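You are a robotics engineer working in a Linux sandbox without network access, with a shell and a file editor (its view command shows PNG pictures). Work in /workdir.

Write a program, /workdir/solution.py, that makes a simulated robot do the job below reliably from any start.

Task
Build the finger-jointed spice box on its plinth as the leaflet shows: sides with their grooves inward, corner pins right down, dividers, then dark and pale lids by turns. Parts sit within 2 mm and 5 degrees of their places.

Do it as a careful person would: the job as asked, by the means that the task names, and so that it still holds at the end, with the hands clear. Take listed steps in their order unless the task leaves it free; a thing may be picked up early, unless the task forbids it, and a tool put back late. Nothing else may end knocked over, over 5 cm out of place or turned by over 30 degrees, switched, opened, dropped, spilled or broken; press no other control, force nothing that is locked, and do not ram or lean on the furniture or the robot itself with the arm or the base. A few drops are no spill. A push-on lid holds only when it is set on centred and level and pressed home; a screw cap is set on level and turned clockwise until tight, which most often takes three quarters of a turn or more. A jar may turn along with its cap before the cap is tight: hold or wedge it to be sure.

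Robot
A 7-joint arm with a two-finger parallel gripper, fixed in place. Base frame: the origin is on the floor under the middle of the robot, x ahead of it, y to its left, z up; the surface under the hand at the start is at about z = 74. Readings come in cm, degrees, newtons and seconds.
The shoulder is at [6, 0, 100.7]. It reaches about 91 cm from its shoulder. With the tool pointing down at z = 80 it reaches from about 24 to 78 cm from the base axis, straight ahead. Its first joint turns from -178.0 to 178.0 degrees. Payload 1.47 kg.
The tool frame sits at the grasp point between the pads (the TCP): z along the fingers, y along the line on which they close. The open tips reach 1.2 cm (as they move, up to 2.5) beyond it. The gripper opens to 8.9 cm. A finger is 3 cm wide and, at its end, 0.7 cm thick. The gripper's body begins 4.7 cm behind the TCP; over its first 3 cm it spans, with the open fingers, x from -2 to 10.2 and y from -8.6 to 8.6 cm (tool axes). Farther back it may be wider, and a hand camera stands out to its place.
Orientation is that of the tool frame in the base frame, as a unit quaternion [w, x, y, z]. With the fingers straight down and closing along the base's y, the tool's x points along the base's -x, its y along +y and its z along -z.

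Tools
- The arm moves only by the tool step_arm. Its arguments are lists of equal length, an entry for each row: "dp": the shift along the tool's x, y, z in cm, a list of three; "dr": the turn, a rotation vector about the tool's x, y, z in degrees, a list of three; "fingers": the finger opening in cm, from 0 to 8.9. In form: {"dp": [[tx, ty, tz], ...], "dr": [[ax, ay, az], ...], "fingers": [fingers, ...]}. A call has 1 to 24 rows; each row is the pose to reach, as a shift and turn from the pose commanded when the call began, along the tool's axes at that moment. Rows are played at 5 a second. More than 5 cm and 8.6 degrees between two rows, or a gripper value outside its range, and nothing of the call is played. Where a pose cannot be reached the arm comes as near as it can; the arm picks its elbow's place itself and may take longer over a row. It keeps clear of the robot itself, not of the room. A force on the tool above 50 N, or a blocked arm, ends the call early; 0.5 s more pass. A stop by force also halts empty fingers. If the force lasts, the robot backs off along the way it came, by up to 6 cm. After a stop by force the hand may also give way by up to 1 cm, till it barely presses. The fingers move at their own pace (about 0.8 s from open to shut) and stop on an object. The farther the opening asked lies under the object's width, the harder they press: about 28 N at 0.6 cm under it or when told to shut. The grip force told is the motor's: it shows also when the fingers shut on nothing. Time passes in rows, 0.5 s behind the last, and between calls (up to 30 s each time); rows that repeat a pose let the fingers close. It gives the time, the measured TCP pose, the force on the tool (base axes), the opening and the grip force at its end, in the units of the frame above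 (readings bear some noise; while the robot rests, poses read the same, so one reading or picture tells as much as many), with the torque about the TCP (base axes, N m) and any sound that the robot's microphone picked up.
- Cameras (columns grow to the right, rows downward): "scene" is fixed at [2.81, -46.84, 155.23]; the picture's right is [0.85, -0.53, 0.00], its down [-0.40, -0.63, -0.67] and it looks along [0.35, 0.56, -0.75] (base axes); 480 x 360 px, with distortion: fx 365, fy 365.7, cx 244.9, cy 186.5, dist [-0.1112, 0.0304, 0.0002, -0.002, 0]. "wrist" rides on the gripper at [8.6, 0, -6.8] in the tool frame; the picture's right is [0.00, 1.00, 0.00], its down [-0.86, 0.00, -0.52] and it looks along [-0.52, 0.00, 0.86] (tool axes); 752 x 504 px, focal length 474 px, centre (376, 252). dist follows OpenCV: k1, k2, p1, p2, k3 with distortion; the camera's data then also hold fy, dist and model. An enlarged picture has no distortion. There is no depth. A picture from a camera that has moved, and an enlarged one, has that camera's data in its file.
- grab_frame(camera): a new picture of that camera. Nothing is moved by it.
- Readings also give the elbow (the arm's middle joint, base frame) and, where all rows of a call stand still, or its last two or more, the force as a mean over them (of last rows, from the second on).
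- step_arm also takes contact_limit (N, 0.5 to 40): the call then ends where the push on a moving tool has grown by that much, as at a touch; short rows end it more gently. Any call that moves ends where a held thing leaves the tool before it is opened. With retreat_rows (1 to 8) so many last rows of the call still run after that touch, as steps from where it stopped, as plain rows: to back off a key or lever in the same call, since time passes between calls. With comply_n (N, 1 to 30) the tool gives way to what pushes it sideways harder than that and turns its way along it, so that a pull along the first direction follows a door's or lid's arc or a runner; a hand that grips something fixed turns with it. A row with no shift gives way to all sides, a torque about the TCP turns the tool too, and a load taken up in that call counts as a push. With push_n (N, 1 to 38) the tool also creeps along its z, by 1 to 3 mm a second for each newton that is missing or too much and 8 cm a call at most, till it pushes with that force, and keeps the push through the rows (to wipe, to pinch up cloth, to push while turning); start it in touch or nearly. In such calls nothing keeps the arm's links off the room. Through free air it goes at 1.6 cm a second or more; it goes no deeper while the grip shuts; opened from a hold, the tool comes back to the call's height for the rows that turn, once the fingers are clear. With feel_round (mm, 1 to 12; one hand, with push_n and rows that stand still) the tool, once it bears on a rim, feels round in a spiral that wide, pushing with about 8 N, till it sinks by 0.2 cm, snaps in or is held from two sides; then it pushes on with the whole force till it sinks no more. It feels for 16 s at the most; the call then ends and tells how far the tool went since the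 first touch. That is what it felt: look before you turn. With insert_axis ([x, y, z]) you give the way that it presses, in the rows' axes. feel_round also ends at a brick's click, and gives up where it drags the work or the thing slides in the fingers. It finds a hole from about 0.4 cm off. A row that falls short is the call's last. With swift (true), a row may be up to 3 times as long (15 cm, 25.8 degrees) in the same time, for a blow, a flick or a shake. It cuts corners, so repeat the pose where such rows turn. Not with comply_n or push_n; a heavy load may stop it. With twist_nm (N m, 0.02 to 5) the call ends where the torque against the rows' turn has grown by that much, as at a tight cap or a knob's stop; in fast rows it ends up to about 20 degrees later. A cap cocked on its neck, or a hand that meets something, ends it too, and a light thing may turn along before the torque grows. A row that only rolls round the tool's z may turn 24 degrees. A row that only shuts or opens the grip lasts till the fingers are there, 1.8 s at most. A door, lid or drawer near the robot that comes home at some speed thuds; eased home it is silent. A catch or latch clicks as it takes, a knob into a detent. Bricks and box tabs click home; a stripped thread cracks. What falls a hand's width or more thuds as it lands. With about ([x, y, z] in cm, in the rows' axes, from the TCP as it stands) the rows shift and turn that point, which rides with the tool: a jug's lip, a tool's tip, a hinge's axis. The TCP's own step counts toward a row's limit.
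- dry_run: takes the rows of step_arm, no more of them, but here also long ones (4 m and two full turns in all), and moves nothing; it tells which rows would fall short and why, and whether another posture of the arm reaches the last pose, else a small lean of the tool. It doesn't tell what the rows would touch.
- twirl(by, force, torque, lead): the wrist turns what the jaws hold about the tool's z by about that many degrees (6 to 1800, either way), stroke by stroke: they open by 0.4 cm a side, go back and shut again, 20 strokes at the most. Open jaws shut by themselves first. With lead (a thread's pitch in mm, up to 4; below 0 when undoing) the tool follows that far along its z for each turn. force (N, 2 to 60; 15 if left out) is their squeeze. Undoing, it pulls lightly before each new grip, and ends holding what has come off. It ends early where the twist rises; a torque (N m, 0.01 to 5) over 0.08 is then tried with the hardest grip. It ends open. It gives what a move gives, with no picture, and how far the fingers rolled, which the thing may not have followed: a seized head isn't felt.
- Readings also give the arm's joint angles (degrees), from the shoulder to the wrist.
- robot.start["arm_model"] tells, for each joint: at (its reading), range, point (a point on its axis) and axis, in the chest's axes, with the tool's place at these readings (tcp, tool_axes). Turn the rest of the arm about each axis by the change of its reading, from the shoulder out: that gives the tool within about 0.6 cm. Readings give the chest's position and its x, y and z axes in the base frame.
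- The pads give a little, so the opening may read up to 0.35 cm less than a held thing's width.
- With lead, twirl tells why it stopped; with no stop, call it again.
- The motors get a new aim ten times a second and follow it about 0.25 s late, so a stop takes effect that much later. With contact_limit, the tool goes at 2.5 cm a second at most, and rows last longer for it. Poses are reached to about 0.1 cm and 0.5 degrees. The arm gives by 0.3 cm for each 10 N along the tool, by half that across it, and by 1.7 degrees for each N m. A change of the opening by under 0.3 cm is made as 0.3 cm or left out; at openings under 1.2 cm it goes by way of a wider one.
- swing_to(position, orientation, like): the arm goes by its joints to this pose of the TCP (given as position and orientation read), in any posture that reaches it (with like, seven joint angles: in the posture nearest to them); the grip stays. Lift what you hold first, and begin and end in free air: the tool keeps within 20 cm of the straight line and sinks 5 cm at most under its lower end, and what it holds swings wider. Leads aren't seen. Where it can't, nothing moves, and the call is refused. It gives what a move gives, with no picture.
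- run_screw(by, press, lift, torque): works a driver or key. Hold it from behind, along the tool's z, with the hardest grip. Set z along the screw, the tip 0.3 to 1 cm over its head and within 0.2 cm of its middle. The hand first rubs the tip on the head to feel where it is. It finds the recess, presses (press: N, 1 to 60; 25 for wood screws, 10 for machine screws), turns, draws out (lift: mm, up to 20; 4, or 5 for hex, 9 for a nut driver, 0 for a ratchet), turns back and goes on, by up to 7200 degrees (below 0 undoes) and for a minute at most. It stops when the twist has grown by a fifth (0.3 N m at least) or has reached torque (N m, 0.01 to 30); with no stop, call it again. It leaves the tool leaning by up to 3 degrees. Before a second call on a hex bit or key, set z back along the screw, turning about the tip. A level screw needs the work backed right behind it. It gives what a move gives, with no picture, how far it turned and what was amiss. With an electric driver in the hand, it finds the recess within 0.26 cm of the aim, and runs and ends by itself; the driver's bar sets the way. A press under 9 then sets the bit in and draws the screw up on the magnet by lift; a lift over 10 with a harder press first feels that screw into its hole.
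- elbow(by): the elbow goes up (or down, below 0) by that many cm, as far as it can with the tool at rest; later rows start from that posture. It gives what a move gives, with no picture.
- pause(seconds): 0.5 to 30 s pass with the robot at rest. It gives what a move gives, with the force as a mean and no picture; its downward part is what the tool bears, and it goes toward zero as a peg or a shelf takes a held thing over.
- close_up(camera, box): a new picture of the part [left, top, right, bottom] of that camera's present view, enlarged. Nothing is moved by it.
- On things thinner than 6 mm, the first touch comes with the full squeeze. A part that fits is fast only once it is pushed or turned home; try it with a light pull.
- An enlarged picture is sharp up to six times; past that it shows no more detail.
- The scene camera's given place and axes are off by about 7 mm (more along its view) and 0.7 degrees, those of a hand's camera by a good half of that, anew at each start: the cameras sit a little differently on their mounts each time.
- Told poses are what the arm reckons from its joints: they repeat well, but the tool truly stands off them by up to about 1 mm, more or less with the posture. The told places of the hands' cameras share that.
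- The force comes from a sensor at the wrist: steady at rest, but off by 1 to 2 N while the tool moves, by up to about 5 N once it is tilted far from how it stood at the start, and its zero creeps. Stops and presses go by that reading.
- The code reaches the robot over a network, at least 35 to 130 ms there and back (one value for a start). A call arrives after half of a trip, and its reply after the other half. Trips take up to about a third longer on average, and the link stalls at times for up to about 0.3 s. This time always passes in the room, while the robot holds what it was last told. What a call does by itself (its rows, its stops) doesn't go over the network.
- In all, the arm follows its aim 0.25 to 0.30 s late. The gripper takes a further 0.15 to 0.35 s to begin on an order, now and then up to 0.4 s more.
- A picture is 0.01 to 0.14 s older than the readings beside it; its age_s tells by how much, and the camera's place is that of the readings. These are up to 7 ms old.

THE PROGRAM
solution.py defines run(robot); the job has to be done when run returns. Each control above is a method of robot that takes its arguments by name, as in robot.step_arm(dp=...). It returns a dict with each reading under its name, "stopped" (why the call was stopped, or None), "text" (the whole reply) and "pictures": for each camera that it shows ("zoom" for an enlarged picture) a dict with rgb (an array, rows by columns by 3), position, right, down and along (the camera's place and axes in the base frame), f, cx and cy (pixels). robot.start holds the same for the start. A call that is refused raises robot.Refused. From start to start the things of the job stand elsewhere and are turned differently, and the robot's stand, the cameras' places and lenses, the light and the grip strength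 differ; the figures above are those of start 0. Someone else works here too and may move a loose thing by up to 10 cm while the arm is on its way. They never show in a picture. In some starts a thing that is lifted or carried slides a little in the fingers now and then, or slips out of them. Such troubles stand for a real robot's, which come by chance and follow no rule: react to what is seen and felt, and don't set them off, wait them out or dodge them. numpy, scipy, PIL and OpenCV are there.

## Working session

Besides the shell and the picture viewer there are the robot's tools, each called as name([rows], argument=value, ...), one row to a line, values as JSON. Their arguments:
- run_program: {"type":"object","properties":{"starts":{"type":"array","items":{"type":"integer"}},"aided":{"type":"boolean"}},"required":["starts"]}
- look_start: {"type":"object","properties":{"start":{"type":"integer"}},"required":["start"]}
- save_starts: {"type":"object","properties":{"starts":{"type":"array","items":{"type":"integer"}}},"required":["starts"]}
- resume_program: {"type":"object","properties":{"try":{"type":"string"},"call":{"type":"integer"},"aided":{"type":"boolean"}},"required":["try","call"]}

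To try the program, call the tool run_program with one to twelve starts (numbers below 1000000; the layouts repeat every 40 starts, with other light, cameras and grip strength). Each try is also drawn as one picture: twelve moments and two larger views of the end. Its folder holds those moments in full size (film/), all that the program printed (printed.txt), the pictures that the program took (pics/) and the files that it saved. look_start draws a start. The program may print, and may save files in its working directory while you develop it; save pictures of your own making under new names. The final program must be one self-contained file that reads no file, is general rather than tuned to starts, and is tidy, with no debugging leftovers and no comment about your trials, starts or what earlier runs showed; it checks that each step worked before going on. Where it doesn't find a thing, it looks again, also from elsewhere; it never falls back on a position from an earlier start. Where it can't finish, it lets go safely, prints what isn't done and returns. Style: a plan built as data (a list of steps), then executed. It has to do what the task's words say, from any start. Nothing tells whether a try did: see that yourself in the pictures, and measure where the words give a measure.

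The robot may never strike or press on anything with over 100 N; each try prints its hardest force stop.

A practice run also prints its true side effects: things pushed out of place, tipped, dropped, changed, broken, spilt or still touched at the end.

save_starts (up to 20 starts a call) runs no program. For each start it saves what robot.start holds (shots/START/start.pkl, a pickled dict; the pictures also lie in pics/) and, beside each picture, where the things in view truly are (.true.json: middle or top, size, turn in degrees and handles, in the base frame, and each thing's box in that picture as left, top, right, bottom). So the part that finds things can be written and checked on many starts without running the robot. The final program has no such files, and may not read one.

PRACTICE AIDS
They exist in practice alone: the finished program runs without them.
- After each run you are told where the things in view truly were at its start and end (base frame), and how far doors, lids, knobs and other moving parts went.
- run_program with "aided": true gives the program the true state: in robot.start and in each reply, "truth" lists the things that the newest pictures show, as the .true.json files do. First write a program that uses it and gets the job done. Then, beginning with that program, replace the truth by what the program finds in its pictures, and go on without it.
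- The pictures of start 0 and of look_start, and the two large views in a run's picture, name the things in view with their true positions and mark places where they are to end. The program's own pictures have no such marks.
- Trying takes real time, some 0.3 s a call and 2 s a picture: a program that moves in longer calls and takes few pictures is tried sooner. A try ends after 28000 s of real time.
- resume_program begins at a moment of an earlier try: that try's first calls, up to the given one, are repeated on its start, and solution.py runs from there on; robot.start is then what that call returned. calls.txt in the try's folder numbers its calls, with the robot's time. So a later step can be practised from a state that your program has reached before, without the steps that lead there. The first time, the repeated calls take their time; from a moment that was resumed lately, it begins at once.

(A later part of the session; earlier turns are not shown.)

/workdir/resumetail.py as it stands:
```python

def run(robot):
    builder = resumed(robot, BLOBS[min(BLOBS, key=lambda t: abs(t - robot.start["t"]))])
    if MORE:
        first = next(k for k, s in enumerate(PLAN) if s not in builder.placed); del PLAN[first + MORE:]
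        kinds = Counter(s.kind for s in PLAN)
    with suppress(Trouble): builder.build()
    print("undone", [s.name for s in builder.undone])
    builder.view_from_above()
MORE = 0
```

```bash
cd /workdir; cat src/g_survey.py
```

```text
# ---------------------------------------------------------------- the plan

@dataclass(eq=False)
class Step:
    name: str
    kind: str
    seat: Pose              # in the plinth's frame: x to the robot's left, y toward the robot
    method: str             # the method of Builder that puts the part there
    squared: bool = False   # whether the sides have to stand square before it


PLAN = [
    Step("far long side", "long side", Pose.flat(0, -CORNER[1], 0, 0), "slide_in"),
    Step("near long side", "long side", Pose.flat(0, CORNER[1], 0, 180), "slide_in"),
    Step("left short side", "short side", Pose.flat(CORNER[0], 0, 0, 90), "slide_in"),
    Step("right short side", "short side", Pose.flat(-CORNER[0], 0, 0, -90), "slide_in"),
    *(Step(f"corner pin {n}", "pin", Pose.flat(x, y, HEIGHT + PIN_HEAD - PIN_LENGTH), "lower_in", squared=True)
      for n, (x, y) in enumerate(CORNERS, 1)),
    Step("long divider", "long divider", Pose.flat(0, 0, FLOOR), "lower_in"),
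    *(Step(f"cross divider {n}", "cross divider", Pose.flat(x, 0, FLOOR, 90), "lower_in")
      for n, x in enumerate((0.0, BAY, -BAY), 1)),
    *(Step(f"{kind} on bay {n}", kind, Pose.flat((2.5 - n) * BAY, 0, HEIGHT - LID_PLUG, 90), "lower_in")
      for n, kind in enumerate(("dark lid", "pale lid") * 2, 1)),
]


# ---------------------------------------------------------------- knowing where things are

OVERVIEW, CLOSE = 48.0, 30.0        # how far off the camera is to search and to measure
HEADROOM = 2.0                      # how high things are carried over others
RACKS = {"slot": "rack", "small slot": "small rack"}
SEARCH_PLACES = [(34, 0), (-28, 4), (-28, -12), (-20, 12), (34, 8), (-38, -18), (0, 4), (24, -10), (-42, 4), (44, -4)]


class Survey:
    """What is known of the workplace, and the looking that keeps it true."""

    def __init__(self, robot):
        self.arm = Arm(robot)
        self.bench = 74.0
        self.plinth = None                  # its riders are the parts in the box
        self.home = self.datum = None       # the plinth's pose, and what that reads as from straight above
        self.fixtures = [Body("robot", Pose(SHOULDER))]
        self.stands = {kind: [] for kind in HANDLING}
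        self.racks = {}                     # the rack that each kind of stand is a share of
        self.loose = []                     # the parts that are waiting, where they were seen
        self.lost = []                      # the parts that have to be found again, where they are likeliest
        self.part = self.hold = None        # the part in hand, and its pose in the tool's frame

    @property
    def scene(self):
        stands = [stand for each in self.stands.values() for stand in each if stand.kind != "mat"]
        return [self.plinth] + self.plinth.riders + self.fixtures + stands + self.loose

    def obstacles(self, but=None):
        return [body for body in self.scene if body is not but] + [Body("bench", Pose(self.bench * UP))]

    # ------------------------------------------------------------ moving about

    def raised(self, tool):
        """The tool's pose, lifted till the hand and what it holds are over all parts."""
        tops = [body.pose(body.shape.corners)[:, 2].max() for body in self.loose + self.lost + self.plinth.riders]
        points = np.vstack(hand_points(WIDE_OPEN / 2) + ((self.hold(self.part.shape.corners),) if self.part else ()))
        lift = max(tops + [self.bench + 9.5]) + HEADROOM - tool(points)[:, 2].min()
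        return within_reach(tool.shifted(UP * max(lift, 0)), 0.5)

    def rise(self):
        pose = self.raised(self.arm.aim)
        if pose.p[2] > self.arm.aim.p[2] + 0.1:
            self.arm.move(pose, stride=3.0)

    def travel(self, goal):
        """Goes to the nearest free pose over goal, passing in front of the leaflet."""
        def in_front(pose):
            return [pose.shifted(-self.home.R[:, 1] * y) for y in [self.home.inv(pose.p)[1]] if y < -2]

        def go():
            self.rise()
            end = self.raised(goal)
            self.arm.play([self.raised(pose) for pose in self.arm.route([*in_front(self.arm.aim), *in_front(end), end], 4.2)])

        try:
            go()
        except OutOfReach:
            self.unwind()
            go()

    def unwind(self):
        """Draws the hand up and in, and swings the arm back into its usual posture."""
        arm = self.arm
        log("  UNWIND", arm.state["joint angles"])  #D
        with suppress(OutOfReach):
            arm.move(arm.aim.shifted(8 * (UP + unit(SHOULDER - arm.aim.p))))
        upright = Pose(arm.aim.p, pointing(heading(SHOULDER - arm.aim.p)))
        arm.swing(within_reach(self.raised(upright).shifted(6 * UP), 3))

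    def viewpoint(self, at, distance, yaw, lean=PLUMB):
        """The tool pose from which the camera looks at a point."""
        seat, axes = self.arm.seat, pointing(yaw, lean)
        return Pose(at - axes @ (seat.p + distance * seat.R[:, 2]), axes)

    def overview(self, at, yaw):
        arm = self.arm
        arm.opening = WIDE_OPEN
        with suppress(OutOfReach):
            arm.move(within_reach(arm.aim.shifted(UP * max(self.bench + OVERVIEW - 11 - arm.aim.p[2], 0)), 2))
        arm.swing(within_reach(self.viewpoint((at[0], at[1], self.bench), OVERVIEW, yaw), 3))
        return arm.look()

    def view_from_above(self):
        """A view of the box that is always taken in the same posture."""
        pose = self.viewpoint(self.home((0, 2.8, HEIGHT)), 25, self.home.yaw + 90)
        self.arm.opening = WIDE_OPEN
        self.travel(pose)
        self.arm.swing(pose)
        return self.arm.look()

    def views_around(self, at):
        """Three views of a point, from directions that are as far apart as the room allows."""
        poses = [self.viewpoint(at, CLOSE, yaw, lean) for yaw in range(0, 360, 20) for lean in (0, -15, -45, -60)]
        hand, obstacles = Grasp(Pose(), WIDE_OPEN - PLAY, 0), self.obstacles()
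        costs = np.array([hand.effort(pose, obstacles, 0) for pose in poses])
        ways, chosen = np.array([pose.R @ self.arm.seat.R[:, 2] for pose in poses]), [-UP]
        views = []
        for _ in range(3):
            best = np.argmax(np.linalg.norm(ways[:, None] - chosen, axis=2).min(1) - costs / 40)
            if costs[best] < HOPELESS:
                chosen.append(ways[best])
                with suppress(OutOfReach):
                    self.travel(poses[best])
                    self.arm.swing(self.arm.aim)
                views.append(self.arm.look())
        return views

    # ------------------------------------------------------------ the plinth and the leaflet

    def find_plinth(self):
        self.arm.look()
        for azimuth in (35, 0, 70, -35, 105, -70):
            view = self.overview(SHOULDER + turn((0, 0, azimuth)) @ (46, 0, 0), azimuth + 180)
            for hint in spot(view, self.bench + LEDGE, LOOKS["plinth"][0].patches, np.arange(0, 180, 6), 1):
                view = self.overview(hint.p, heading(SHOULDER - hint.p))
                for plinth in sightings("plinth", view, self.bench, [], 1):
                    plinth.pose = plinth.pose @ Pose.flat(0, 0, 0, 180 * (plinth.pose.inv(SHOULDER)[1] < 0))
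                    self.plinth = plinth
                    return view
        raise Trouble("the plinth is nowhere to be seen")

    def find_leaflet(self):
        plinth = self.plinth.pose
        for aside in (0, 12, -12):
            view = self.overview(plinth((aside, -12, 0)), plinth.yaw + 90)
            for pose in spot(view, self.bench, LEAFLET_FOOT, plinth.yaw + np.arange(-24, 25, 2), 1):
                self.fixtures[1:] = [Body("leaflet", pose)]
                return view
        raise Trouble("the leaflet is nowhere to be seen")

    def calibrate(self):
        """Measures the plinth from all round, and with it how the camera truly sits on the hand."""
        for farther in (0, 3, 6):
            self.arm.mount.pose = Pose()
            views = [self.find_plinth(), self.find_leaflet()]
            plinth = self.plinth.pose
            for yaw, lean, distance in ((90, PLUMB, 26), (0, 0, 26), (180, 0, 26), (180, PLUMB, 26), (90, -5, 24)):
                self.arm.move(within_reach(self.viewpoint(plinth.p, distance + farther, plinth.yaw + yaw, lean), 0.5))
                views.append(self.arm.look())
            support = fit_mount(self.arm.mount, self.plinth, views)
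            log("calibrated", ps(self.plinth.pose), ps(self.arm.mount.pose), support)  #D
            if support > 0.8:
                break
        else:
            raise Trouble("the plinth could not be measured")
        self.home, self.bench = self.plinth.pose, self.plinth.pose.p[2] - LEDGE
        fit({self.plinth: (0.2, 0.2, 0.2, 0, 0, 0.3)}, [self.view_from_above()], (), (5, 3, 2, 2))
        self.datum = self.plinth.pose

    # ------------------------------------------------------------ the parts

    def wanted(self):
        """How many parts of each kind are yet to be found."""
        return Counter(step.kind for step in PLAN) - Counter(body.kind for body in self.loose + self.plinth.riders)

    def search(self, kinds):
        """Looks over the bench till all parts of these kinds are found: first as they stand, then in any attitude."""
        for thorough, (x, y) in itertools.product((False, True), SEARCH_PLACES):
            if not any(self.wanted()[kind] for kind in kinds):
                break
            view = self.overview(self.home((x, y, 0)), self.home.yaw + 90)
            keep(view, "search", [], self.scene)  #D
            for kind, count in self.wanted().items():
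                if thorough:
                    self.examine(kind, view, view.camera.p)
                    continue
                for part in sightings(kind, view, self.bench, self.scene, count):
                    if kind.endswith("side"):
                        face_grooves(part, view)
                    self.loose.append(part)
                    self.stands[kind].append(part.stand)
                    log("found", part.kind, part.pose.p, round(part.pose.yaw, 1))  #D

    def measured(self, rack):
        view = self.overview(rack.pose.p, heading(SHOULDER - rack.pose.p))
        keep(view, "rack", [rack], [body for body in self.scene if body.kind not in RACKS])  #D
        return rack_pose(rack, view, [body for body in self.scene if body.kind not in RACKS])

    def find_racks(self):
        for share, kind in RACKS.items():
            slots = [body.pose for body in self.scene if body.kind == share]
            if slots:
                middle = Pose.flat(*np.mean([slot.p for slot in slots], 0), slots[0].yaw)
                self.racks[share] = Body(kind, self.measured(Body(kind, middle)))

    def follow_racks(self):
        """A rack slides at a touch. What stands in it goes along; what lay about is then looked for anew."""
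        for share, rack in self.racks.items():
            pose, slots = self.measured(rack), [body for body in self.scene if body.kind == share]
            if rack.distance_from(pose) > 0.25:
                rack.riders = slots + [part for part in self.loose + self.lost if part.stand in slots]
                rack.put(pose)
                self.lose_strays()

    def find_again(self, part):
        """Looks for a part round the place where it was last. It is forgotten if it is not there."""
        for aside in ((0, 0, 0), (8, 8, 0), (-8, 8, 0)):
            at = part.middle + self.home.R @ aside
            if self.examine(part.kind, self.overview(at, heading(SHOULDER - at)), part.middle, part.pose):
                break
        self.lost.remove(part)

    def examine(self, kind, top, near, likely=None):
        """Looks all round the patches of a part's colour in the view top, till one proves to be the part."""
        shape = SHAPES[kind]
        material, least = shape.box_material[0], 0.3 if kind == "pin" else 2.0
        clue = Clues(top, material, self.scene)
        lines = list(zip(clue.patches(self.bench, least), clue.patches(self.bench + 9, least)))
        lines = sorted(lines, key=lambda line: np.linalg.norm(line[0] - near))[:2]
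        if likely:
            lines.insert(bool(lines and np.linalg.norm((lines[0][0] - near)[:2]) < 12), (near - 2 * UP, near + 6 * UP))
        for low, high in lines:
            at = 0.75 * low + 0.25 * high
            views = [top] + self.views_around(at + UP * max(near[2] - at[2], 0) * bool(likely))
            keep_all(views, "examine", kind, (low, high), likely, self)  #D
            part = identify(kind, views, self.scene, Body("bench", Pose(self.bench * UP)), (low, high), likely)
            if part:
                log("found again", kind, ps(part.pose))  #D
                self.loose.append(part)
                return True
        return False

    def sight(self, part, views, reaches):
        """Measures a loose part anew. One in a stand shows so plainly that a poor fit means that it has gone."""
        support, pose = refit(part, Pose(part.middle), (0.3, 0.3, 0.1, 0.3, 0.3, 1), views, self.scene, reaches)
        log("  sight", round(support, 2), *pose.offset_from(part.pose))  #D
        keep(views[-1], "sight", [Body(part.kind, pose)], [b for b in self.scene if b is not part])  #D
        if support > PROOF.get(part.kind, 0.65):
            part.pose = pose
        elif part.stand:
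            self.lose(part)
            raise Trouble(f"the {part.kind} is not where it was seen")

    def lose(self, part):
        for group in (self.loose, self.plinth.riders):
            if part in group:
                group.remove(part)
        self.lost.append(part)

    def lose_strays(self):
        for stray in [part for part in self.loose if not part.stand]:
            self.lose(stray)
```

```bash
cd /workdir; cat src/f_grasp.py; cat src/e_arm.py
```

```text
# ---------------------------------------------------------------- grasps

FINGER = 3.0                # how wide a finger is
PAD = np.mgrid[-1.5:1.5:31j, 0:1, -3:0:31j].reshape(3, -1).T        # points on a pad, from the middle of its end
PLAY = 1.2                  # how much wider than a part the fingers open
STAND_OFF = 4.0             # how far from a grasp the last look is taken
HOPELESS = 100.0            # the cost of what cannot be done


@cache
def hand_points(width):
    """Points on the hand's body and on its fingers, in the tool's frame."""
    camera, knuckles = block((6.8, 10.6), 4.0, (-9.0, -4.7)), block(4.0, min(10.9 + 0.85 * width, 17.4), (-7.7, -3.5))
    links = block(4.0, width + 6.0, (-3.5, -2.5))
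    housing = (block(7.6, 11.0, (-15.0, -5.5)), block((-6.5, -3.8), 5.0, (-13.0, -7.5)), block(11.0, 11.0, (-30.0, -15.0)))
    fingers = hand_shape(width).boxes[:4]
    tips = np.vstack([surface(box, 0.2) for box in fingers[:2]])
    return (np.vstack([surface(box, 1.4) for box in (camera, knuckles, links)] + [surface(box, 2.5) for box in housing]),
            np.vstack([surface(box, 0.7) for box in fingers] + [tips[tips[:, 2] == tips[:, 2].max()]]))


@dataclass
class Grasp:
    pose: Pose              # the tool, in the part's frame
    width: float
    cost: float

    def effort(self, pose, obstacles, lift=12.0):
        """How awkward this grasp is on a part at that pose: for tilt, reach, the last joint and room."""
        tool = pose @ self.pose
        tilt, roll = math.degrees(math.acos(-tool.R[2, 2] * 0.9999)), abs(math.degrees(math.asin(tool.R[2, 1] * 0.9999)))
        joint = 180 - abs(bearing(tool) - 180)
        if tilt > 66 or roll > 48 or joint < 10:
            return HOPELESS
        raised = tool.shifted(lift * UP)
        reach = min(spare_reach(tool), spare_reach(raised))
        if reach < 0.5:
            return HOPELESS
        body, fingers = hand_points(self.width + PLAY)
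        swept = np.vstack([tool(body), tool(body - STAND_OFF * UP), raised(body)])
        room = min(clearance(swept, obstacles), 2.5 + 12 * clearance(tool(fingers) + 0.1 * UP, obstacles))
        shutting = [(x, side * (self.width + PLAY / 2) / 2, finger_tip(self.width) - 0.4) for x in (-1.4, 0, 1.4) for side in (-1, 1)]
        if room < 0.3 or clearance(tool(shutting), obstacles) < 0:
            return HOPELESS
        return (5 * max(3 - reach, 0) + max(60 - joint, 0) ** 2 / 150 + (180 - joint) / 200
                + 3 * max(2.5 - room, 0) ** 2 + (tilt / 30) ** 2 + (roll / 15) ** 2)


@dataclass
class Ridge:
    """A stretch of a part that the fingers can straddle. Its frame has x along it and z out of the part."""
    frame: Pose
    width: float            # between the pads
    depth: float            # how far down over it the fingers go
    half: float = 0.0       # how far along it they may sit
    square: bool = False    # whether they have to stand square to it to hold

    def grasps(self, shape, leans, turns, shares):
        for lean, yaw, shift in itertools.product((0,) if self.square else leans, turns, {self.half * share for share in shares}):
            axes = pointing(yaw, lean)
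            pad = (PAD + finger_tip(self.width) * UP) @ axes.T
            level = pad[:, 2].min() + self.depth
            x, y, _ = pad[pad[:, 2] < level].mean(0)
            pose = self.frame @ Pose((shift - x, -y, -level), axes)
            if clearance(pose(hand_points(self.width)[0]), [Body("part", Pose(), shape)]) > 0:
                yield Grasp(pose, self.width, abs(lean) / 10 + abs(shift) / 1.5 + 4 * max(1.5 - self.depth, 0))


def board_ridges(length, thickness, height):
    """A board's top edge and foot edge, and its two faces."""
    def frame(roll, out):
        return Pose(UP * height / 2, turn((roll, 0, 0))) @ Pose(UP * out)

    half, depths = length / 2 - 2.5, {thickness - 0.04, min(thickness - 0.04, 0.75)}
    return ([Ridge(frame(roll, height / 2), thickness, depth, half, depth < 1) for roll in (0, 180) for depth in (2.4, 1.2, 0.5)]
            + [Ridge(frame(roll, thickness / 2), height, depth, half) for roll in (90, -90) for depth in depths])


@dataclass
class Handling:
    """How a kind of part is held and put in."""
    ridges: list            # it is put in by those on its top
    turns: tuple            # the ways that the hand may stand to those
    twins: list             # the turns about its middle that leave it looking the same
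    entry: float            # how far over its seat it may first touch
    guides: tuple = ()      # the kinds of part that its two ends are lined up with
    touch: float = 3.5      # the force that tells that it has missed the way in
    probes: int = 1         # in how many steps it enters; that force is read at rest after each
    home: float = 1.3       # from this far over its seat it is let go and pressed home
    lowest: float = -1.2    # how far the fingers may take it
    pressed: float = -0.8   # how far they may press it; a load on a lid would wedge the sides apart
    freedom: tuple = ()     # what the camera can tell of how it lies in the fingers
    slips: tuple = tuple(Pose(-drop * UP) for drop in np.arange(0.2, 1.7, 0.1))     # how it may have moved in them


def side_handling(length, guides):
    lengthwise = tuple(Pose((sign * far, 0, 0)) for far in np.arange(0.25, 1.8, 0.25) for sign in (1, -1))
    return Handling(board_ridges(length - 2 * JOINT_DEPTH, WALL, HEIGHT), (0, 180), [(0, 0, 0)], HEIGHT, guides,
                    freedom=(0.04, 0.05, 0.04, 0.05, 0.2, 0.1), slips=Handling.slips + lengthwise)


def divider_handling(length, height, guides, **depths):
    return Handling(board_ridges(length, PLY, height), (0, 180), HALF_TURN, HEIGHT - FLOOR, guides, 1.2, 7, **depths)


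LONG, SHORT = ("long side",), ("short side",)
HALF_TURN = [(0, 0, 0), (0, 0, 180)]
PIN_RIDGES = [Ridge(Pose(UP * PIN_LENGTH), 1.1, 1.3), Ridge(Pose((0.55, 0, 7.7), turn((0, 90, 0))), 1.1, 1.02),
              Ridge(Pose((SHANK, 0, 3.3), turn((0, 90, 0))), 2 * SHANK, 0.55, 1.8)]
PIN = Handling(PIN_RIDGES, (0,), [(0, 0, a) for a in range(0, 360, 30)], PIN_LENGTH - PIN_HEAD, LONG + SHORT, 12.0, lowest=0.15,
               freedom=(0, 0, 0.04, 0, 0, 0), slips=tuple(Pose(rise * UP) for rise in np.arange(-0.6, 3.3, 0.15)))
LID_RIDGES = [Ridge(Pose(UP * KNOB_TOP), 2 * KNOB, 1.65), Ridge(Pose(R=turn((180, 0, 0))), 5.4, 1.4, 3.0)]
LID = Handling(LID_RIDGES, tuple(range(0, 360, 15)), HALF_TURN, LID_TOP, 2 * LONG, home=0.35, lowest=0.1, pressed=0.1,
               freedom=(0.04, 0.05, 0.04, 0.05, 0.2, 3),
               slips=tuple(Pose.flat(0, 0, -drop, yaw) for drop in np.arange(0, 1.1, 0.15) for yaw in range(-8, 9, 2)))
HANDLING = {
    "long side": side_handling(LENGTH, ()),
    "short side": side_handling(WIDTH, 2 * LONG),
    "pin": PIN,
    "long divider": divider_handling(22.1, 4.7, 2 * SHORT),
    "cross divider": divider_handling(11.0, 5.5, 2 * LONG, home=2.1, lowest=1.85),
    "dark lid": LID,
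    "pale lid": LID,
}


@dataclass
class Move:
    cost: float
    part: Body
    pose: Pose              # the part's pose, or the twin of it that the grasp is meant for
    grasp: Grasp
    goal: Pose              # a seat in the plinth's frame if the move is final, else a rest
    final: bool


def twins(kind, pose):
    return [pose @ Pose(R=turn(twin)).about(SHAPES[kind].middle) for twin in HANDLING[kind].twins]


@cache
def seating_grasps(kind):
    handling = HANDLING[kind]
    return [grasp for ridge in handling.ridges if ridge.frame.R[2, 2] > 0.9
            for grasp in ridge.grasps(SHAPES[kind], range(0, -51, -10), handling.turns, (0, -0.32, 0.32, -0.64, 0.64))]


@cache
def all_grasps(kind):
    return [grasp for ridge in HANDLING[kind].ridges
            for grasp in ridge.grasps(SHAPES[kind], range(-60, 61, 15), (0, 180), (-1, -1 / 3, 1 / 3, 1))]      # clear of slots and grooves


def laid_flat(kind, stand):
    """The poses in which a part can lie on a rack, to be taken from another direction. A pin lies across the slot."""
    shape = SHAPES[kind]
    middle = UP * (stand.shape.corners[:, 2].max() + shape.size[1] / 2)
    return [stand.pose @ Pose(middle, turn((0, 0, yaw)) @ turn((roll, 0, 0))) @ Pose(-shape.middle)
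            for yaw in ([0] if kind == "pin" else range(0, 360, 45)) for roll in (90, -90)]


def on_end(kind, stand):
    """The poses in which a part can stand on one end in a slot, to be taken by another face."""
    shape, poses = SHAPES[kind], []
    roll, middle = (90, (0, 0, LID_TOP / 2)) if kind.endswith("lid") else (0, shape.middle)
    spare = (stand.shape.size[0] - 2.2) / 2 - 3.5
    for end, yaw, x in itertools.product((-90, 90), (0, 180), (-spare, 0, spare)):
        axes = turn((0, 0, yaw)) @ turn((0, end, 0)) @ turn((roll, 0, 0))
        poses.append(stand.pose @ Pose((x, 0, shape.size[0] / 2), axes) @ Pose(-np.array(middle)))
    return poses


# ---------------------------------------------------------------- the arm

SHOULDER = np.array([6.0, 0.0, 100.7])
WRIST_BACK, WRIST_ASIDE, ARM_SPAN = 24.7, 7.6, 64.9
DOWN = np.diag([-1.0, 1.0, -1.0])
WIDE_OPEN = 8.9
GIVE = np.array([0.015, 0.015, 0.03])       # cm for each newton along the tool's axes
PLUMB = -31.0                               # the lean at which the hand camera looks straight down


class Trouble(Exception):
    """Something did not go as it should; the step is taken up again."""


class OutOfReach(Trouble):
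    """The arm has run out of reach in the posture that it is in."""


class Missing(Trouble):
    """A search of the whole bench has not turned up a part."""


def pointing(yaw, lean=0.0):
    """The tool's axes when the camera looks along yaw; a lean below zero lifts the camera."""
    return turn((0, 0, yaw)) @ turn((0, -lean, 0)) @ DOWN


def bearing(pose):
    """The hand's yaw from the arm's direction. The last joint has its stop near 0 and 360."""
    return (heading(pose.R[:, 1]) - 90 - heading(pose.p - SHOULDER)) % 360


def spare_reach(pose):
    axis = pose.R[:, 2]
    wrist = pose.p - WRIST_BACK * axis - SHOULDER
    return ARM_SPAN - math.hypot(wrist @ axis, np.linalg.norm(np.cross(wrist, axis)) - WRIST_ASIDE)


def within_reach(pose, spare):
    """The pose, drawn in toward the robot as far as need be."""
    inward = 0.25 * unit((SHOULDER - pose.p) * (1, 1, 0))
    return next((near for near in (pose.shifted(k * inward) for k in range(200)) if spare_reach(near) > spare), pose)


def path(start, end, stride):
    """Poses along a straight line; the hand turns the way that keeps the last joint off its stop."""
    def state(pose):
        level = turn((0, 0, 90 - heading(pose.R[:, 1]))) @ pose.R @ DOWN
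        return np.concatenate([pose.p, [bearing(pose)], rotvec(level)])

    first, last = state(start), state(end)
    for count in itertools.count(max(1, math.ceil(np.linalg.norm(end.p - start.p) / stride))):
        poses = [Pose(s[:3], turn((0, 0, s[3] + heading(s[:3] - SHOULDER))) @ turn(s[4:]) @ DOWN)
                 for s in np.linspace(first, last, count + 1)]
        if all(np.trace(a.R.T @ b.R) > 1 + 2 * math.cos(math.radians(8)) for a, b in zip(poses, poses[1:])):
            return poses[1:]


class Arm:
    """Moves the tool in the base frame, and keeps track of the pose that is commanded."""

    def __init__(self, robot):
        self.robot, self.state = robot, robot.start
        self.aim, self.opening = self.tool, WIDE_OPEN
        self.mount, self.seats = Body("mount", Pose(), Shape()), []

    @property
    def tool(self):
        w, x, y, z = self.state["orientation"]
        return Pose(self.state["position"], Rotation.from_quat((x, y, z, w)).as_matrix())

    @property
    def width(self):
        return self.state["width"]

    @property
    def force(self):
        return np.array(self.state["contact_force"])

    def play(self, poses, **options):
        """Runs through the poses. Returns whether a touch ended it early."""
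        for first in range(0, len(poses), 24):
            rows, before = poses[first:first + 24], self.force
            shifts, turns = zip(*(pose.offset_from(self.aim) for pose in rows))
            try:
                self.state = self.robot.step_arm(dp=np.array(shifts).tolist(), dr=np.array(turns).tolist(),
                                                 fingers=[min(self.opening, WIDE_OPEN)] * len(rows), **options)
            except self.robot.Refused as refusal:
                raise Trouble(str(refusal)) from refusal
            if "heard" in self.state["text"]: log("  SOUND", self.state["text"].split("heard")[1][:40].replace("\n", " "))  #D
            if self.state["stopped"]: log("  STOP", self.state["stopped"][:40], self.force, self.width)  #D
            if "as much as was asked" in (self.state["stopped"] or ""):
                way, tool = unit(rows[-1].p - self.aim.p), self.tool
                pushed = tool.p - tool.R @ (GIVE * (tool.R.T @ (self.force - before)))
                on_line = self.aim.p + way * ((pushed - self.aim.p) @ way)
                self.aim = Pose(on_line if math.dist(on_line, pushed) < 0.1 else pushed, self.aim.R)      # it may have given way
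                return True
            if self.state["stopped"] or "out of reach" in self.state["text"]:
                self.aim = self.tool
                raise Trouble(self.state["stopped"]) if self.state["stopped"] else OutOfReach("a pose was out of reach")
            self.aim = rows[-1]
        return False

    def route(self, stops, stride):
        """The poses on the way through the stops, ending with a short rest."""
        poses = [self.aim]
        for stop in stops:
            poses += path(poses[-1], stop, stride)
        return poses[1:] + poses[-1:] * 2

    def move(self, *stops, stride=4.5):
        self.play(self.route(stops, stride))

    def wait(self, seconds):
        self.state = self.robot.pause(seconds=seconds)

    def feel(self, goal, stride, limit=5.0):
        """Goes straight toward goal. Returns whether it touched something on the way."""
        return self.play(path(self.aim, goal, stride), contact_limit=limit)

    def grip(self, opening):
        self.opening = opening
        self.play([self.aim])

    def swing(self, pose):
        """Goes to pose in the posture with the elbow up if it can, which also renews the commanded pose."""
        x, y, z, w = Rotation.from_matrix(pose.R).as_quat()
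        like = [heading(pose.p - SHOULDER), 0, 0, 110, 0, 70, 180 - bearing(pose)]
        with suppress(self.robot.Refused):
            self.state = self.robot.swing_to(position=pose.p.tolist(), orientation=[w, x, y, z], like=like)
            self.aim = self.tool if self.state["stopped"] else pose
            log("  swing", self.state["joint angles"], self.state["stopped"], (self.tool.p - pose.p))  #D
        self.move(pose)

    def look(self):
        """A view from the hand camera, whose told place is steadier than the tool's own reading."""
        reply = self.robot.grab_frame(camera="wrist")
        View.truth = reply.get("truth")  #D
        picture = reply["pictures"]["wrist"]
        self.seats.append(self.tool.inv @ camera_of(picture))
        return View(picture, camera_of(picture) @ self.seat.inv, self.width, self.mount)

    @property
    def seat(self):
        """The camera's told place on the tool."""
        return Pose(np.mean([s.p for s in self.seats], 0), Rotation.from_matrix([s.R for s in self.seats]).mean().as_matrix())
```

```bash
cd /workdir; ls runs | tail -8; ls runs/041_start113 | head -40; grep -n "found pin\|found " runs/041_start113/printed.txt | head -30; grep -n "swing in hand" runs/041_start105/printed.txt; cat lg.sh
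```

```text
040_start103
040_start105
040_start113
040_start99
041_start103
041_start105
041_start113
041_start99
calls.txt
film
film.png
log.txt
pics
printed.txt
solution.py
state_00.pk
state_01.pk
state_02.pk
v001_search.pk
v002_search.pk
v003_search.pk
v004_rack.pk
v005_rack.pk
v006_sight.pk
v007_sight.pk
v008_gripped.pk
v009_hold.pk
v010_hold.pk
v011_hold.pk
v012_inspect.pk
v013_sight.pk
v014_sight.pk
v015_gripped.pk
v016_hold.pk
v017_hold.pk
v018_hold.pk
v019_inspect.pk
v020_sight.pk
v021_sight.pk
v022_gripped.pk
v023_hold.pk
v024_hold.pk
v025_hold.pk
v026_inspect.pk
v027_sight.pk
v028_sight.pk
v029_gripped.pk
v030_hold.pk
#!/bin/bash
d=$(ls -d runs/$1* | tail -1); cut -c1-230 $d/log.txt | grep -v '^found\|^  swing\|STOP stopped in row [0-9]*: the force on' | sed ':a;N;$!ba;s/\n      \[v/ [v/g' | sed 's/  */ /g; s/\[ /[/g; s/ \]/]/g'
```

```bash
cd /workdir; grep -n "^found" runs/041_start113/log.txt | head -30; grep -n "swing in hand\|put down\|goal" runs/041_start105/log.txt
```

```text
8:found long side [49.19 47.38 74.23] 82.2
9:found long side [54.87 46.59 74.26] 82.2
10:found short side [43.56 48.15 74.29] 82.2
11:found short side [37.92 48.92 74.29] 82.1
12:found long divider [60.31 45.84 74.26] 82.2
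15:found pin [ 39.12 -26.58  74.47] -0.0
16:found pin [ 39.25 -21.79  74.47] -0.0
17:found pin [ 43.9  -26.68  74.47] -0.0
18:found pin [ 44.08 -21.92  74.47] -0.0
19:found cross divider [40.06 -9.36 74.26] 91.8
20:found cross divider [44.86 -9.2  74.25] 91.8
21:found cross divider [35.27 -9.53 74.28] 91.8
22:found dark lid [ 54.55 -25.5   73.75] 75.9
23:found pale lid [ 59.45 -10.55  73.82] 72.2
26:found dark lid [ 71.26 -14.46  73.78] 177.7
27:found pale lid [ 67.07 -25.14  73.86] 9.5
153:found again pin [51.84 19.33 76.89] [ 69.8 -69.   69.8]
186:found again pin [47.83 47.58 76.05] [ -5.6 -88.1  -6.8]
34:choice 0.6 True [46.89 36.66 74.25] [ 0.  -0.  79.5] grasp [-0.   -0.    6.22] [180.  -0.   0.] 1.4 goal [ 0.  -5.9  0. ] [ 0.  0. -0.]
84:choice 32.2 False [49.68 36.21 76.35] [-73.9 -61.5  61.5] grasp [-8.54 -1.99  3.  ] [-87.8  23.5 -23.5] 6.0 goal [45.87 30.86 86.46] [ 77.2  64.3 -76.8]
92:  swing in hand 0.988 0.988 [-0.   -0.01 -0.01] [0.   0.09 0.  ] part [45.75 30.86 97.47] [ 77.2  64.6 -76.9]
95:  put down 0.0 1.468 [-0.4 -0.3 -0.1] 5.98
96:  swing in hand 0.924 0.924 [ 0.  0. -0.] [ 0.01 -0.06 -0.02] part [45.77 30.91 87.84] [ 77.1  64.5 -76.9]
99:  put down -0.11 1.465 [-0.1 -0.1 -0.3] 5.98
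100:  swing in hand 0.938 0.938 [ 0. -0. -0.] [ 0.    0.03 -0.01] part [45.67 30.89 87.84] [ 77.2  64.6 -76.9]
103:  put down 0.11 0.074 [-0.5  0.  -0.2] 5.98
104:  swing in hand 0.897 0.897 [ 0.01 -0.   -0.  ] [ 0.01  0.05 -0.04] part [45.88 30.87 86.46] [ 77.1  64.6 -77. ]
106:  goal [45.87 30.86 86.46] [ 77.2  64.3 -76.8]
125:choice 10.3 True [45.84 31.03 86.42] [ 77.   63.9 -77. ] grasp [-0.61  0.    6.62] [173.9  -0.   46.6] 1.4 goal [0.  5.9 0. ] [  0.  -0. 180.]
```

```bash
cd /workdir; ls runs/038_start99 | head; cat runs/038_start99/printed.txt | head -30; cut -c1-200 runs/038_start99/calls.txt | sed -n 1,5p; wc -l runs/038_start99/calls.txt
```

```text
calls.txt
film
film.png
pics
printed.txt
solution.py
far long side: stopped in row 6: the held thing left the tool; the commanded pose is now the measured one
near long side: the long side does not go into its stand
near long side: no long side is to be seen
near long side: no long side is to be seen
near long side: no long side is to be seen
near long side: no long side is to be seen
near long side: no long side is to be seen
near long side: no long side is to be seen
near long side: no long side is to be seen
near long side: no long side is to be seen
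near long side: no long side is to be seen
near long side: no long side is to be seen
near long side: given up
not done: near long side, left short side, right short side, corner pin 1, corner pin 2, corner pin 3, corner pin 4, long divider, cross divider 1, cross divider 2, cross divider 3, dark lid on bay 1, pale lid on bay 2, dark lid on bay 3, pale lid on bay 4
1 0.1 s grab_frame
2 1.6 s step_arm
3 5.1 s swing_to
4 6.3 s step_arm
5 6.4 s grab_frame
3324 runs/038_start99/calls.txt
```

```bash
cd /workdir; diff <(cat src_v5/*.py) <(cat src/*.py); cat build.py
```

```text
848a849,852
> class Missing(Trouble):
>     """A search of the whole bench has not turned up a part."""
> 
> 
987,989c991,993
<     blocks = ((4.0, 13.0 + width / 2, (-7.7, -2.5)), (7.6, 11.0, (-15.0, -5.5)), ((-6.5, -3.8), 5.0, (-13.0, -7.5)),
<               (11.0, 11.0, (-30.0, -15.0)))
<     camera = surface(block((6.8, 10.6), 4.0, (-9.0, -4.7)), 1.2)
---
>     camera, knuckles = block((6.8, 10.6), 4.0, (-9.0, -4.7)), block(4.0, min(10.9 + 0.85 * width, 17.4), (-7.7, -3.5))
>     links = block(4.0, width + 6.0, (-3.5, -2.5))
>     housing = (block(7.6, 11.0, (-15.0, -5.5)), block((-6.5, -3.8), 5.0, (-13.0, -7.5)), block(11.0, 11.0, (-30.0, -15.0)))
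992c996
<     return (np.vstack([surface(block(*ranges), 2.5) for ranges in blocks] + [camera]),
---
>     return (np.vstack([surface(box, 1.4) for box in (camera, knuckles, links)] + [surface(box, 2.5) for box in housing]),
1129c1133
<     """The poses in which a board can lie on a rack, to be taken from another direction."""
---
>     """The poses in which a part can lie on a rack, to be taken from another direction. A pin lies across the slot."""
1133c1137
<             for yaw in range(0, 360, 45) for roll in (90, -90)]
---
>             for yaw in ([0] if kind == "pin" else range(0, 360, 45)) for roll in (90, -90)]
1420a1425
> SWINGS = [Pose(R=turn((0, angle, 0))) for angle in range(-20, 21, 2)]
1457,1458c1462,1463
<             poses += [pose for slot in wide for pose in on_end(kind, slot)]
<         elif kind != "pin":
---
>             return poses + [pose for slot in wide for pose in on_end(kind, slot)]
>         if kind != "pin":
1460,1461c1465
<             poses += [pose for slot in wide for pose in laid_flat(kind, slot) if self.room_for(part, pose) > 0]
<         return poses
---
>         return poses + [pose for slot in wide for pose in laid_flat(kind, slot) if self.room_for(part, pose) > 0]
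1472c1476
<             raise Trouble(f"no {step.kind} is to be seen")
---
>             raise Missing(f"no {step.kind} is to be seen")
1541a1546,1556
>     def measure_swing(self):
>         """Measures the part in the fingers. Held off its middle, it may have swung about the line between the pads."""
>         view, part = self.arm.look(), self.part
>         part.pose, pads = view.tool @ self.hold, view.tool @ Pose(UP * (finger_tip(self.arm.width) - 0.5))
>         firm, slid = (refit(part, pads, (0.2, 0.05, 0.1, 0.1, 1, 0.2), [view], self.scene, (6, 3, 2), starts) for starts in ([Pose()], SWINGS))
>         support, pose = slid if slid[0] > firm[0] + 0.1 else firm
>         log("  swing in hand", firm[0], slid[0], *(pads.inv @ pose @ part.pose.inv @ pads).offset_from(Pose()), "part", ps(pose))  #D
>         keep(view, "swing", [Body(part.kind, pose)], self.scene)  #D
>         if support > 0.7:
>             self.hold = view.tool.inv @ pose
> 
1547a1563,1564
>             if self.part.kind != "pin" and abs(pose.R[2, 0]) > 0.9:
>                 self.measure_swing()
1553a1571
>                 if self.part.kind != "pin" and abs(pose.R[2, 0]) > 0.9: self.measure_swing(); log("  goal", ps(pose))  #D
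1860a1879
>                 moves[step] += isinstance(trouble, Missing) * PATIENCE // 2
import glob,sys,re,base64,zlib
src=''.join(open(f).read() for f in sorted(glob.glob('/workdir/src/[a-z]_*.py')))
if 'final' in sys.argv:
    src=''.join(l for l in src.splitlines(True) if not l.rstrip().endswith('#D'))
else:
    src+=open('/workdir/devtail.py').read()
    if 'resume' in sys.argv:   # build.py resume RUN N [RUN N ...]
        args=[a for a in sys.argv[2:] if not a.endswith('.py')]; blobs={}
        for run,n in zip(args[::2],map(int,args[1::2])):
            d=sorted(glob.glob(f'/workdir/runs/{run}*'))[-1]
            t=[float(l.split()[-1]) for l in open(d+'/log.txt') if l.startswith('==')]
            blobs[t[n]]=base64.b64encode(zlib.compress(open(f'{d}/state_{n:02d}.pk','rb').read())).decode()
            calls=[l.split() for l in open(d+'/calls.txt') if l[0].isdigit()]
            print(d, 'call', [c for c in calls if float(c[1])<=t[n]+.04][-2:])
        src+=f"\nBLOBS={blobs!r}\n"+open('/workdir/resumetail.py').read()
    for a in sys.argv:
        if a.endswith('.py') and a!=sys.argv[0]: src+=open(a).read()
open('/workdir/solution.py','w').write(src)
compile(src,'s','exec'); print(len(src.splitlines()),'lines')
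```

```bash
cd /workdir; awk 'NR>=60 && NR<=260 {printf "%s:%s:%s ", $1,$2,substr($4,1,5)} END{print ""}' runs/038_start99/calls.txt; ls runs/038_start99/pics | head -70 | tr '\n' ' '
```

```text
60:101.4:step_ 61:103.5:pause 62:105.6:step_ 63:107.3:swing 64:108.6:step_ 65:108.7:grab_ 66:110.7:step_ 67:114.5:step_ 68:114.6:grab_ 69:116.6:step_ 70:119.0:swing 71:121.0:step_ 72:121.1:grab_ 73:123.7:step_ 74:125.0:swing 75:126.2:step_ 76:126.4:grab_ 77:129.6:step_ 78:130.7:swing 79:131.9:step_ 80:132.0:grab_ 81:137.3:step_ 82:138.5:swing 83:139.7:step_ 84:139.8:grab_ 85:174.0:step_ 86:175.0:swing 87:176.2:step_ 88:176.3:grab_ 89:177.7:step_ 90:179.8:step_ 91:180.9:pause 92:181.0:grab_ 93:182.4:step_ 94:184.8:step_ 95:186.3:step_ 96:186.4:grab_ 97:188.3:step_ 98:191.5:step_ 99:191.7:grab_ 100:193.6:step_ 101:195.0:step_ 102:195.1:grab_ 103:197.1:step_ 104:200.4:step_ 105:200.6:grab_ 106:205.5:step_ 107:206.7:step_ 108:208.6:step_ 109:209.8:step_ 110:211.5:step_ 111:213.3:step_ 112:217.1:step_ 113:218.9:swing 114:220.2:step_ 115:220.3:grab_ 116:222.3:step_ 117:224.1:swing 118:225.3:step_ 119:225.5:grab_ 120:227.5:step_ 121:231.3:step_ 122:231.4:grab_ 123:233.2:step_ 124:234.9:swing 125:236.2:step_ 126:236.3:grab_ 127:239.0:step_ 128:240.4:swing 129:241.6:step_ 130:241.7:grab_ 131:245.0:step_ 132:246.1:swing 133:247.3:step_ 134:247.4:grab_ 135:252.7:step_ 136:253.9:swing 137:255.1:step_ 138:255.2:grab_ 139:269.3:step_ 140:270.3:swing 141:271.6:step_ 142:271.7:grab_ 143:287.8:step_ 144:290.5:swing 145:291.8:step_ 146:291.9:grab_ 147:293.3:step_ 148:296.7:step_ 149:297.8:pause 150:298.0:grab_ 151:299.3:step_ 152:301.5:step_ 153:303.3:step_ 154:303.4:grab_ 155:305.3:step_ 156:309.5:step_ 157:311.0:step_ 158:312.3:step_ 159:313.5:step_ 160:314.9:step_ 161:316.2:step_ 162:317.9:step_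 163:319.2:step_ 164:321.1:step_ 165:322.3:step_ 166:324.2:step_ 167:325.4:step_ 168:327.4:step_ 169:328.6:step_ 170:330.2:step_ 171:331.5:step_ 172:333.6:step_ 173:334.9:step_ 174:336.3:step_ 175:337.6:step_ 176:339.9:step_ 177:341.2:step_ 178:342.4:step_ 179:343.7:step_ 180:349.1:step_ 181:351.9:step_ 182:353.1:step_ 183:354.5:step_ 184:355.8:step_ 185:357.7:step_ 186:358.9:step_ 187:360.7:step_ 188:361.9:step_ 189:363.7:step_ 190:365.0:step_ 191:366.9:step_ 192:369.0:pause 193:370.9:step_ 194:375.2:step_ 195:376.6:step_ 196:378.0:step_ 197:379.3:step_ 198:384.7:step_ 199:387.6:step_ 200:389.1:step_ 201:390.7:step_ 202:393.1:step_ 203:395.1:swing 204:396.3:step_ 205:396.5:grab_ 206:398.6:step_ 207:402.4:step_ 208:402.5:grab_ 209:404.5:step_ 210:407.0:swing 211:409.0:step_ 212:409.1:grab_ 213:411.9:step_ 214:413.2:swing 215:414.4:step_ 216:414.6:grab_ 217:417.8:step_ 218:418.9:swing 219:420.1:step_ 220:420.2:grab_ 221:425.5:step_ 222:426.7:swing 223:428.0:step_ 224:428.1:grab_ 225:447.8:step_ 226:448.7:swing 227:450.0:step_ 228:450.1:grab_ 229:473.3:step_ 230:476.0:swing 231:477.3:step_ 232:477.4:grab_ 233:478.7:step_ 234:482.2:step_ 235:483.3:pause 236:483.4:grab_ 237:484.8:step_ 238:487.2:step_ 239:489.2:step_ 240:489.3:grab_ 241:491.2:step_ 242:495.6:step_ 243:497.1:step_ 244:502.5:step_ 245:505.3:step_ 246:506.6:step_ 247:508.2:step_ 248:509.9:step_ 249:512.2:swing 250:513.5:step_ 251:513.6:grab_ 252:515.8:step_ 253:519.5:step_ 254:519.7:grab_ 255:521.6:step_ 256:523.5:swing 257:524.8:step_ 258:524.9:grab_ 259:527.2:step_ 260:528.1:swing 
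000_scene.json 000_scene.png 000_wrist.json 000_wrist.png 001_wrist.json 001_wrist.png 006_wrist.json 006_wrist.png 011_wrist.json 011_wrist.png 015_wrist.json 015_wrist.png 018_wrist.json 018_wrist.png 020_wrist.json 020_wrist.png 024_wrist.json 024_wrist.png 026_wrist.json 026_wrist.png 029_wrist.json 029_wrist.png 034_wrist.json 034_wrist.png 039_wrist.json 039_wrist.png 044_wrist.json 044_wrist.png 049_wrist.json 049_wrist.png 054_wrist.json 054_wrist.png 059_wrist.json 059_wrist.png 064_wrist.json 064_wrist.png 069_wrist.json 069_wrist.png 074_wrist.json 074_wrist.png 081_wrist.json 081_wrist.png 086_wrist.json 086_wrist.png 091_wrist.json 091_wrist.png 095_wrist.json 095_wrist.png 1002_wrist.json 1002_wrist.png 1006_wrist.json 1006_wrist.png 100_wrist.json 100_wrist.png 1010_wrist.json 1010_wrist.png 1015_wrist.json 1015_wrist.png 1019_wrist.json 1019_wrist.png 1023_wrist.json 1023_wrist.png 1027_wrist.json 1027_wrist.png 1031_wrist.json 1031_wrist.png 1035_wrist.json 1035_wrist.png 1039_wrist.json 1039_wrist.png 
```

```bash
cd /workdir; cat > solution.py <<'EOF'
import numpy as np
from scipy.spatial.transform import Rotation
def show(tag, r):
    print(tag, {k: r.get(k) for k in ("t","position","orientation","contact_force","wrist_torque","width","stopped")})
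def run(robot):
    s = robot.start; show("start", s); print(s["text"][:400])
    for cam in ("wrist", "scene"):
        r = robot.grab_frame(camera=cam)
        t = r.get("truth")
        print(cam, [x for x in (t if isinstance(t, list) else t.items()) if "long side" in str(x) or "rack" in str(x)])
    w,x,y,z = s["orientation"]; R = Rotation.from_quat((x,y,z,w)).as_matrix()
    down = R.T @ np.array([0,0,-1.0])
    if s["t"] < 400:
        r = robot.step_arm(dp=[(down*k*2.3).tolist() for k in (1,2,3,3,3)], dr=[[0,0,0]]*5, fingers=[0]*5); show("moved", r)
        for k in range(6):
            r = robot.step_arm(dp=[(down*0.12*j).tolist() for j in range(1,25)], dr=[[0,0,0]]*24, fingers=[0]*24, contact_limit=2.5); show("feel", r)
            r = robot.pause(seconds=0.5); show(" rest", r)
        for cam in ("wrist", "scene"):
            r = robot.grab_frame(camera=cam)
            t = r.get("truth")
            print(cam, [x for x in (t if isinstance(t, list) else t.items()) if "long side" in str(x) or "rack" in str(x)])
EOF
```

```text
(no output)
```

resume_program(try="038_start99", call=156, aided=true)

```text
start 99: the program ran to its end; ended at 352 s after 17 calls; force stops 0; side effects: none; picture: runs/042_start99/film.png
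truly, at the start (base frame, cm): long finger-jointed side middle [43.2, 37.6, 77.4], turned 82.0 degrees; short finger-jointed side middle [31.9, 39.1, 77.4], turned 82.0 degrees; long finger-jointed side middle [48.9, 36.8, 77.4], turned 82.0 degrees; short finger-jointed side middle [37.6, 38.4, 77.4], turned 82.0 degrees; long divider middle [54.3, 36.1, 76.7], turned -98.0 degrees; cross divider middle [32.3, -18.1, 77.1], turned -94.0 degrees; cross divider middle [37.1, -18.4, 77.1], turned -94.0 degrees; cross divider middle [41.9, -18.8, 77.1], turned -94.0 degrees; brass corner pin middle [34.9, -30.2, 78.8], turned -96.0 degrees; brass corner pin middle [39.7, -30.7, 78.8], turned -96.0 degrees; brass corner pin middle [34.4, -34.9, 78.8], turned -96.0 degrees; brass corner pin middle [39.1, -35.5, 78.8], turned -96.0 degrees; walnut bay lid middle [63.6, -20.5, 75.6], turned -63.0 degrees; pine bay lid middle [51.2, -18.9, 75.6], turned -94.0 degrees; walnut bay lid middle [50.9, -32.5, 75.6], turned -88.0 degrees; pine bay lid middle [73.5, -34.0, 75.6], turned 77.0 degrees
truly, at the end (base frame, cm): long finger-jointed side middle [45.0, 37.4, 76.5], turned 82.0 degrees; short finger-jointed side middle [31.5, 39.1, 77.4], turned 82.0 degrees; long finger-jointed side middle [52.8, 5.3, 79.3], turned 90.0 degrees; short finger-jointed side middle [37.1, 38.3, 77.4], turned 82.0 degrees; long divider middle [53.9, 36.1, 76.7], turned -98.0 degrees; cross divider middle [32.3, -18.1, 77.1], turned -94.0 degrees; cross divider middle [37.1, -18.4, 77.1], turned -94.0 degrees; cross divider middle [41.9, -18.8, 77.1], turned -94.0 degrees; brass corner pin middle [34.9, -30.2, 78.8], turned -96.0 degrees; brass corner pin middle [39.7, -30.7, 78.8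], turned -96.0 degrees; brass corner pin middle [34.4, -34.9, 78.8], turned -96.0 degrees; brass corner pin middle [39.1, -35.5, 78.8], turned -96.0 degrees; walnut bay lid middle [63.6, -20.5, 75.6], turned -63.0 degrees; pine bay lid middle [51.2, -18.9, 75.6], turned -94.0 degrees; walnut bay lid middle [50.9, -32.5, 75.6], turned -88.0 degrees; pine bay lid middle [73.5, -34.0, 75.6], turned 77.0 degrees
'width': 0.0, 'stopped': None}
feel {'t': 317.5, 'position': [44.61, 27.43, 97.56], 'orientation': [-0.023, 0.922, -0.061, -0.383], 'contact_force': [0.0, -0.1, 0.2], 'wrist_torque': [0.05, 0.0, -0.02], 'width': 0.0, 'stopped': None}
 rest {'t': 318.7, 'position': [44.61, 27.42, 97.57], 'orientation': [-0.023, 0.922, -0.061, -0.383], 'contact_force': [0.2, -0.4, 0.2], 'wrist_torque': [0.08, 0.01, -0.04], 'width': 0.0, 'stopped': None}
feel {'t': 324.1, 'position': [44.61, 27.45, 94.65], 'orientation': [-0.023, 0.922, -0.061, -0.383], 'contact_force': [0.3, -0.1, -0.2], 'wrist_torque': [0.05, 0.08, -0.01], 'width': 0.0, 'stopped': None}
 rest {'t': 325.2, 'position': [44.62, 27.45, 94.68], 'orientation': [-0.024, 0.922, -0.061, -0.383], 'contact_force': [0.3, 0.0, -0.1], 'wrist_torque': [0.04, 0.07, 0.0], 'width': 0.0, 'stopped': None}
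feel {'t': 330.7, 'position': [44.57, 27.41, 91.73], 'orientation': [-0.023, 0.922, -0.061, -0.383], 'contact_force': [0.0, 0.0, -0.2], 'wrist_torque': [0.02, 0.04, -0.01], 'width': 0.0, 'stopped': None}
 rest {'t': 331.8, 'position': [44.6, 27.44, 91.77], 'orientation': [-0.024, 0.922, -0.061, -0.383], 'contact_force': [0.3, -0.1, 0.0], 'wrist_torque': [0.06, 0.05, -0.03], 'width': 0.0, 'stopped': None}
feel {'t': 337.3, 'position': [44.63, 27.43, 88.88], 'orientation': [-0.023, 0.922, -0.061, -0.383], 'contact_force': [0.3, -0.2, -0.1], 'wrist_torque': [0.06, 0.06, -0.02], 'width': 0.0, 'stopped': None}
 rest {'t': 338.4, 'position': [44.64, 27.43, 88.91], 'orientation': [-0.024, 0.922, -0.061, -0.383], 'contact_force': [0.3, -0.1, 0.1], 'wrist_torque': [0.04, 0.04, -0.01], 'width': 0.0, 'stopped': None}
feel {'t': 343.8, 'position': [44.64, 27.47, 86.04], 'orientation': [-0.024, 0.921, -0.061, -0.384], 'contact_force': [0.1, -0.3, 0.2], 'wrist_torque': [0.06, 0.0, -0.03], 'width': 0.0, 'stopped': None}
 rest {'t': 345.0, 'position': [44.64, 27.47, 86.06], 'orientation': [-0.024, 0.922, -0.061, -0.383], 'contact_force': [0.2, -0.2, 0.0], 'wrist_torque': [0.05, 0.04, -0.02], 'width': 0.0, 'stopped': None}
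feel {'t': 350.4, 'position': [44.59, 27.43, 83.09], 'orientation': [-0.023, 0.922, -0.061, -0.383], 'contact_force': [0.4, -0.1, -0.1], 'wrist_torque': [0.04, 0.08, -0.01], 'width': 0.0, 'stopped': None}
 rest {'t': 351.5, 'position': [44.6, 27.43, 83.11], 'orientation': [-0.024, 0.922, -0.061, -0.383], 'contact_force': [0.3, -0.3, 0.1], 'wrist_torque': [0.06, 0.05, -0.03], 'width': 0.0, 'stopped': None}
wrist []
scene []
```

```bash
cd /workdir; head -c 2500 runs/042_start99/printed.txt; ls runs/042_start99/pics runs/042_start99/film
```

```text
start {'t': 309.9, 'position': [44.6, 27.34, 107.33], 'orientation': [-0.023, 0.922, -0.061, -0.383], 'contact_force': [0.1, -0.2, -0.1], 'wrist_torque': [0.07, 0.04, -0.03], 'width': 0.0, 'stopped': None}
t: 309.9
position: [44.6, 27.34, 107.33]
orientation: [-0.023, 0.922, -0.061, -0.383]
contact_force: [0.1, -0.2, -0.1]
mean force: [0.05, -0.08, 0.11]
wrist_torque: [0.07, 0.04, -0.03]
width: 0.0
grip_force: 19.8
joint angles: [32.2, 35.6, -17.8, 55.8, 33.1, 130.0, 33.6]
elbow: [24.7, 9.9, 121.6]
joints allow a turn about the tool's z of: [150.0, -220.0]
chest position: [0.0, 0.01, 100.71]
chest a
wrist []
scene []
moved {'t': 312.1, 'position': [44.53, 27.37, 100.4], 'orientation': [-0.023, 0.922, -0.061, -0.383], 'contact_force': [0.4, -0.3, 0.1], 'wrist_torque': [0.06, 0.05, -0.02], 'width': 0.0, 'stopped': None}
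feel {'t': 317.5, 'position': [44.61, 27.43, 97.56], 'orientation': [-0.023, 0.922, -0.061, -0.383], 'contact_force': [0.0, -0.1, 0.2], 'wrist_torque': [0.05, 0.0, -0.02], 'width': 0.0, 'stopped': None}
 rest {'t': 318.7, 'position': [44.61, 27.42, 97.57], 'orientation': [-0.023, 0.922, -0.061, -0.383], 'contact_force': [0.2, -0.4, 0.2], 'wrist_torque': [0.08, 0.01, -0.04], 'width': 0.0, 'stopped': None}
feel {'t': 324.1, 'position': [44.61, 27.45, 94.65], 'orientation': [-0.023, 0.922, -0.061, -0.383], 'contact_force': [0.3, -0.1, -0.2], 'wrist_torque': [0.05, 0.08, -0.01], 'width': 0.0, 'stopped': None}
 rest {'t': 325.2, 'position': [44.62, 27.45, 94.68], 'orientation': [-0.024, 0.922, -0.061, -0.383], 'contact_force': [0.3, 0.0, -0.1], 'wrist_torque': [0.04, 0.07, 0.0], 'width': 0.0, 'stopped': None}
feel {'t': 330.7, 'position': [44.57, 27.41, 91.73], 'orientation': [-0.023, 0.922, -0.061, -0.383], 'contact_force': [0.0, 0.0, -0.2], 'wrist_torque': [0.02, 0.04, -0.01], 'width': 0.0, 'stopped': None}
 rest {'t': 331.8, 'position': [44.6, 27.44, 91.77], 'orientation': [-0.024, 0.922, -0.061, -0.383], 'contact_force': [0.3, -0.1, 0.0], 'wrist_torque': [0.06, 0.05, -0.03], 'width': 0.0, 'stopped': None}
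feel {'t': 337.3, 'position': [44.63, 27.43, 88.88], 'orientation': [-0.023, 0.922, -0.061, -0.383], 'contact_force': [0.3, -0.2, -0.1], 'wrist_torque': [0.06, 0.06, -0.02], 'width': 0.0, 'stopped': None}
 rest {'t': 338.4, 'position': [44.64, 27.43, 88.91], 'orientation': [-0.024, 0.922, -0.061, -0.383], 'contact_force': [0.3, -0.1, 0.1], 'wrist_torque': [0.04, 0.04, -0.01], 'width': 0.0, 'stopped': None}
feel {'t': 343.8, 'position': [44.64runs/042_start99/film:
00_0s.png
01_19s.png
02_40s.png
03_63s.png
04_88s.png
05_105s.png
06_137s.png
07_193s.png
08_231s.png
09_289s.png
10_331s.png
11_352s.png

runs/042_start99/pics:
187_wrist.json
187_wrist.png
188_scene.json
188_scene.png
204_wrist.json
204_wrist.png
205_scene.json
205_scene.png
```

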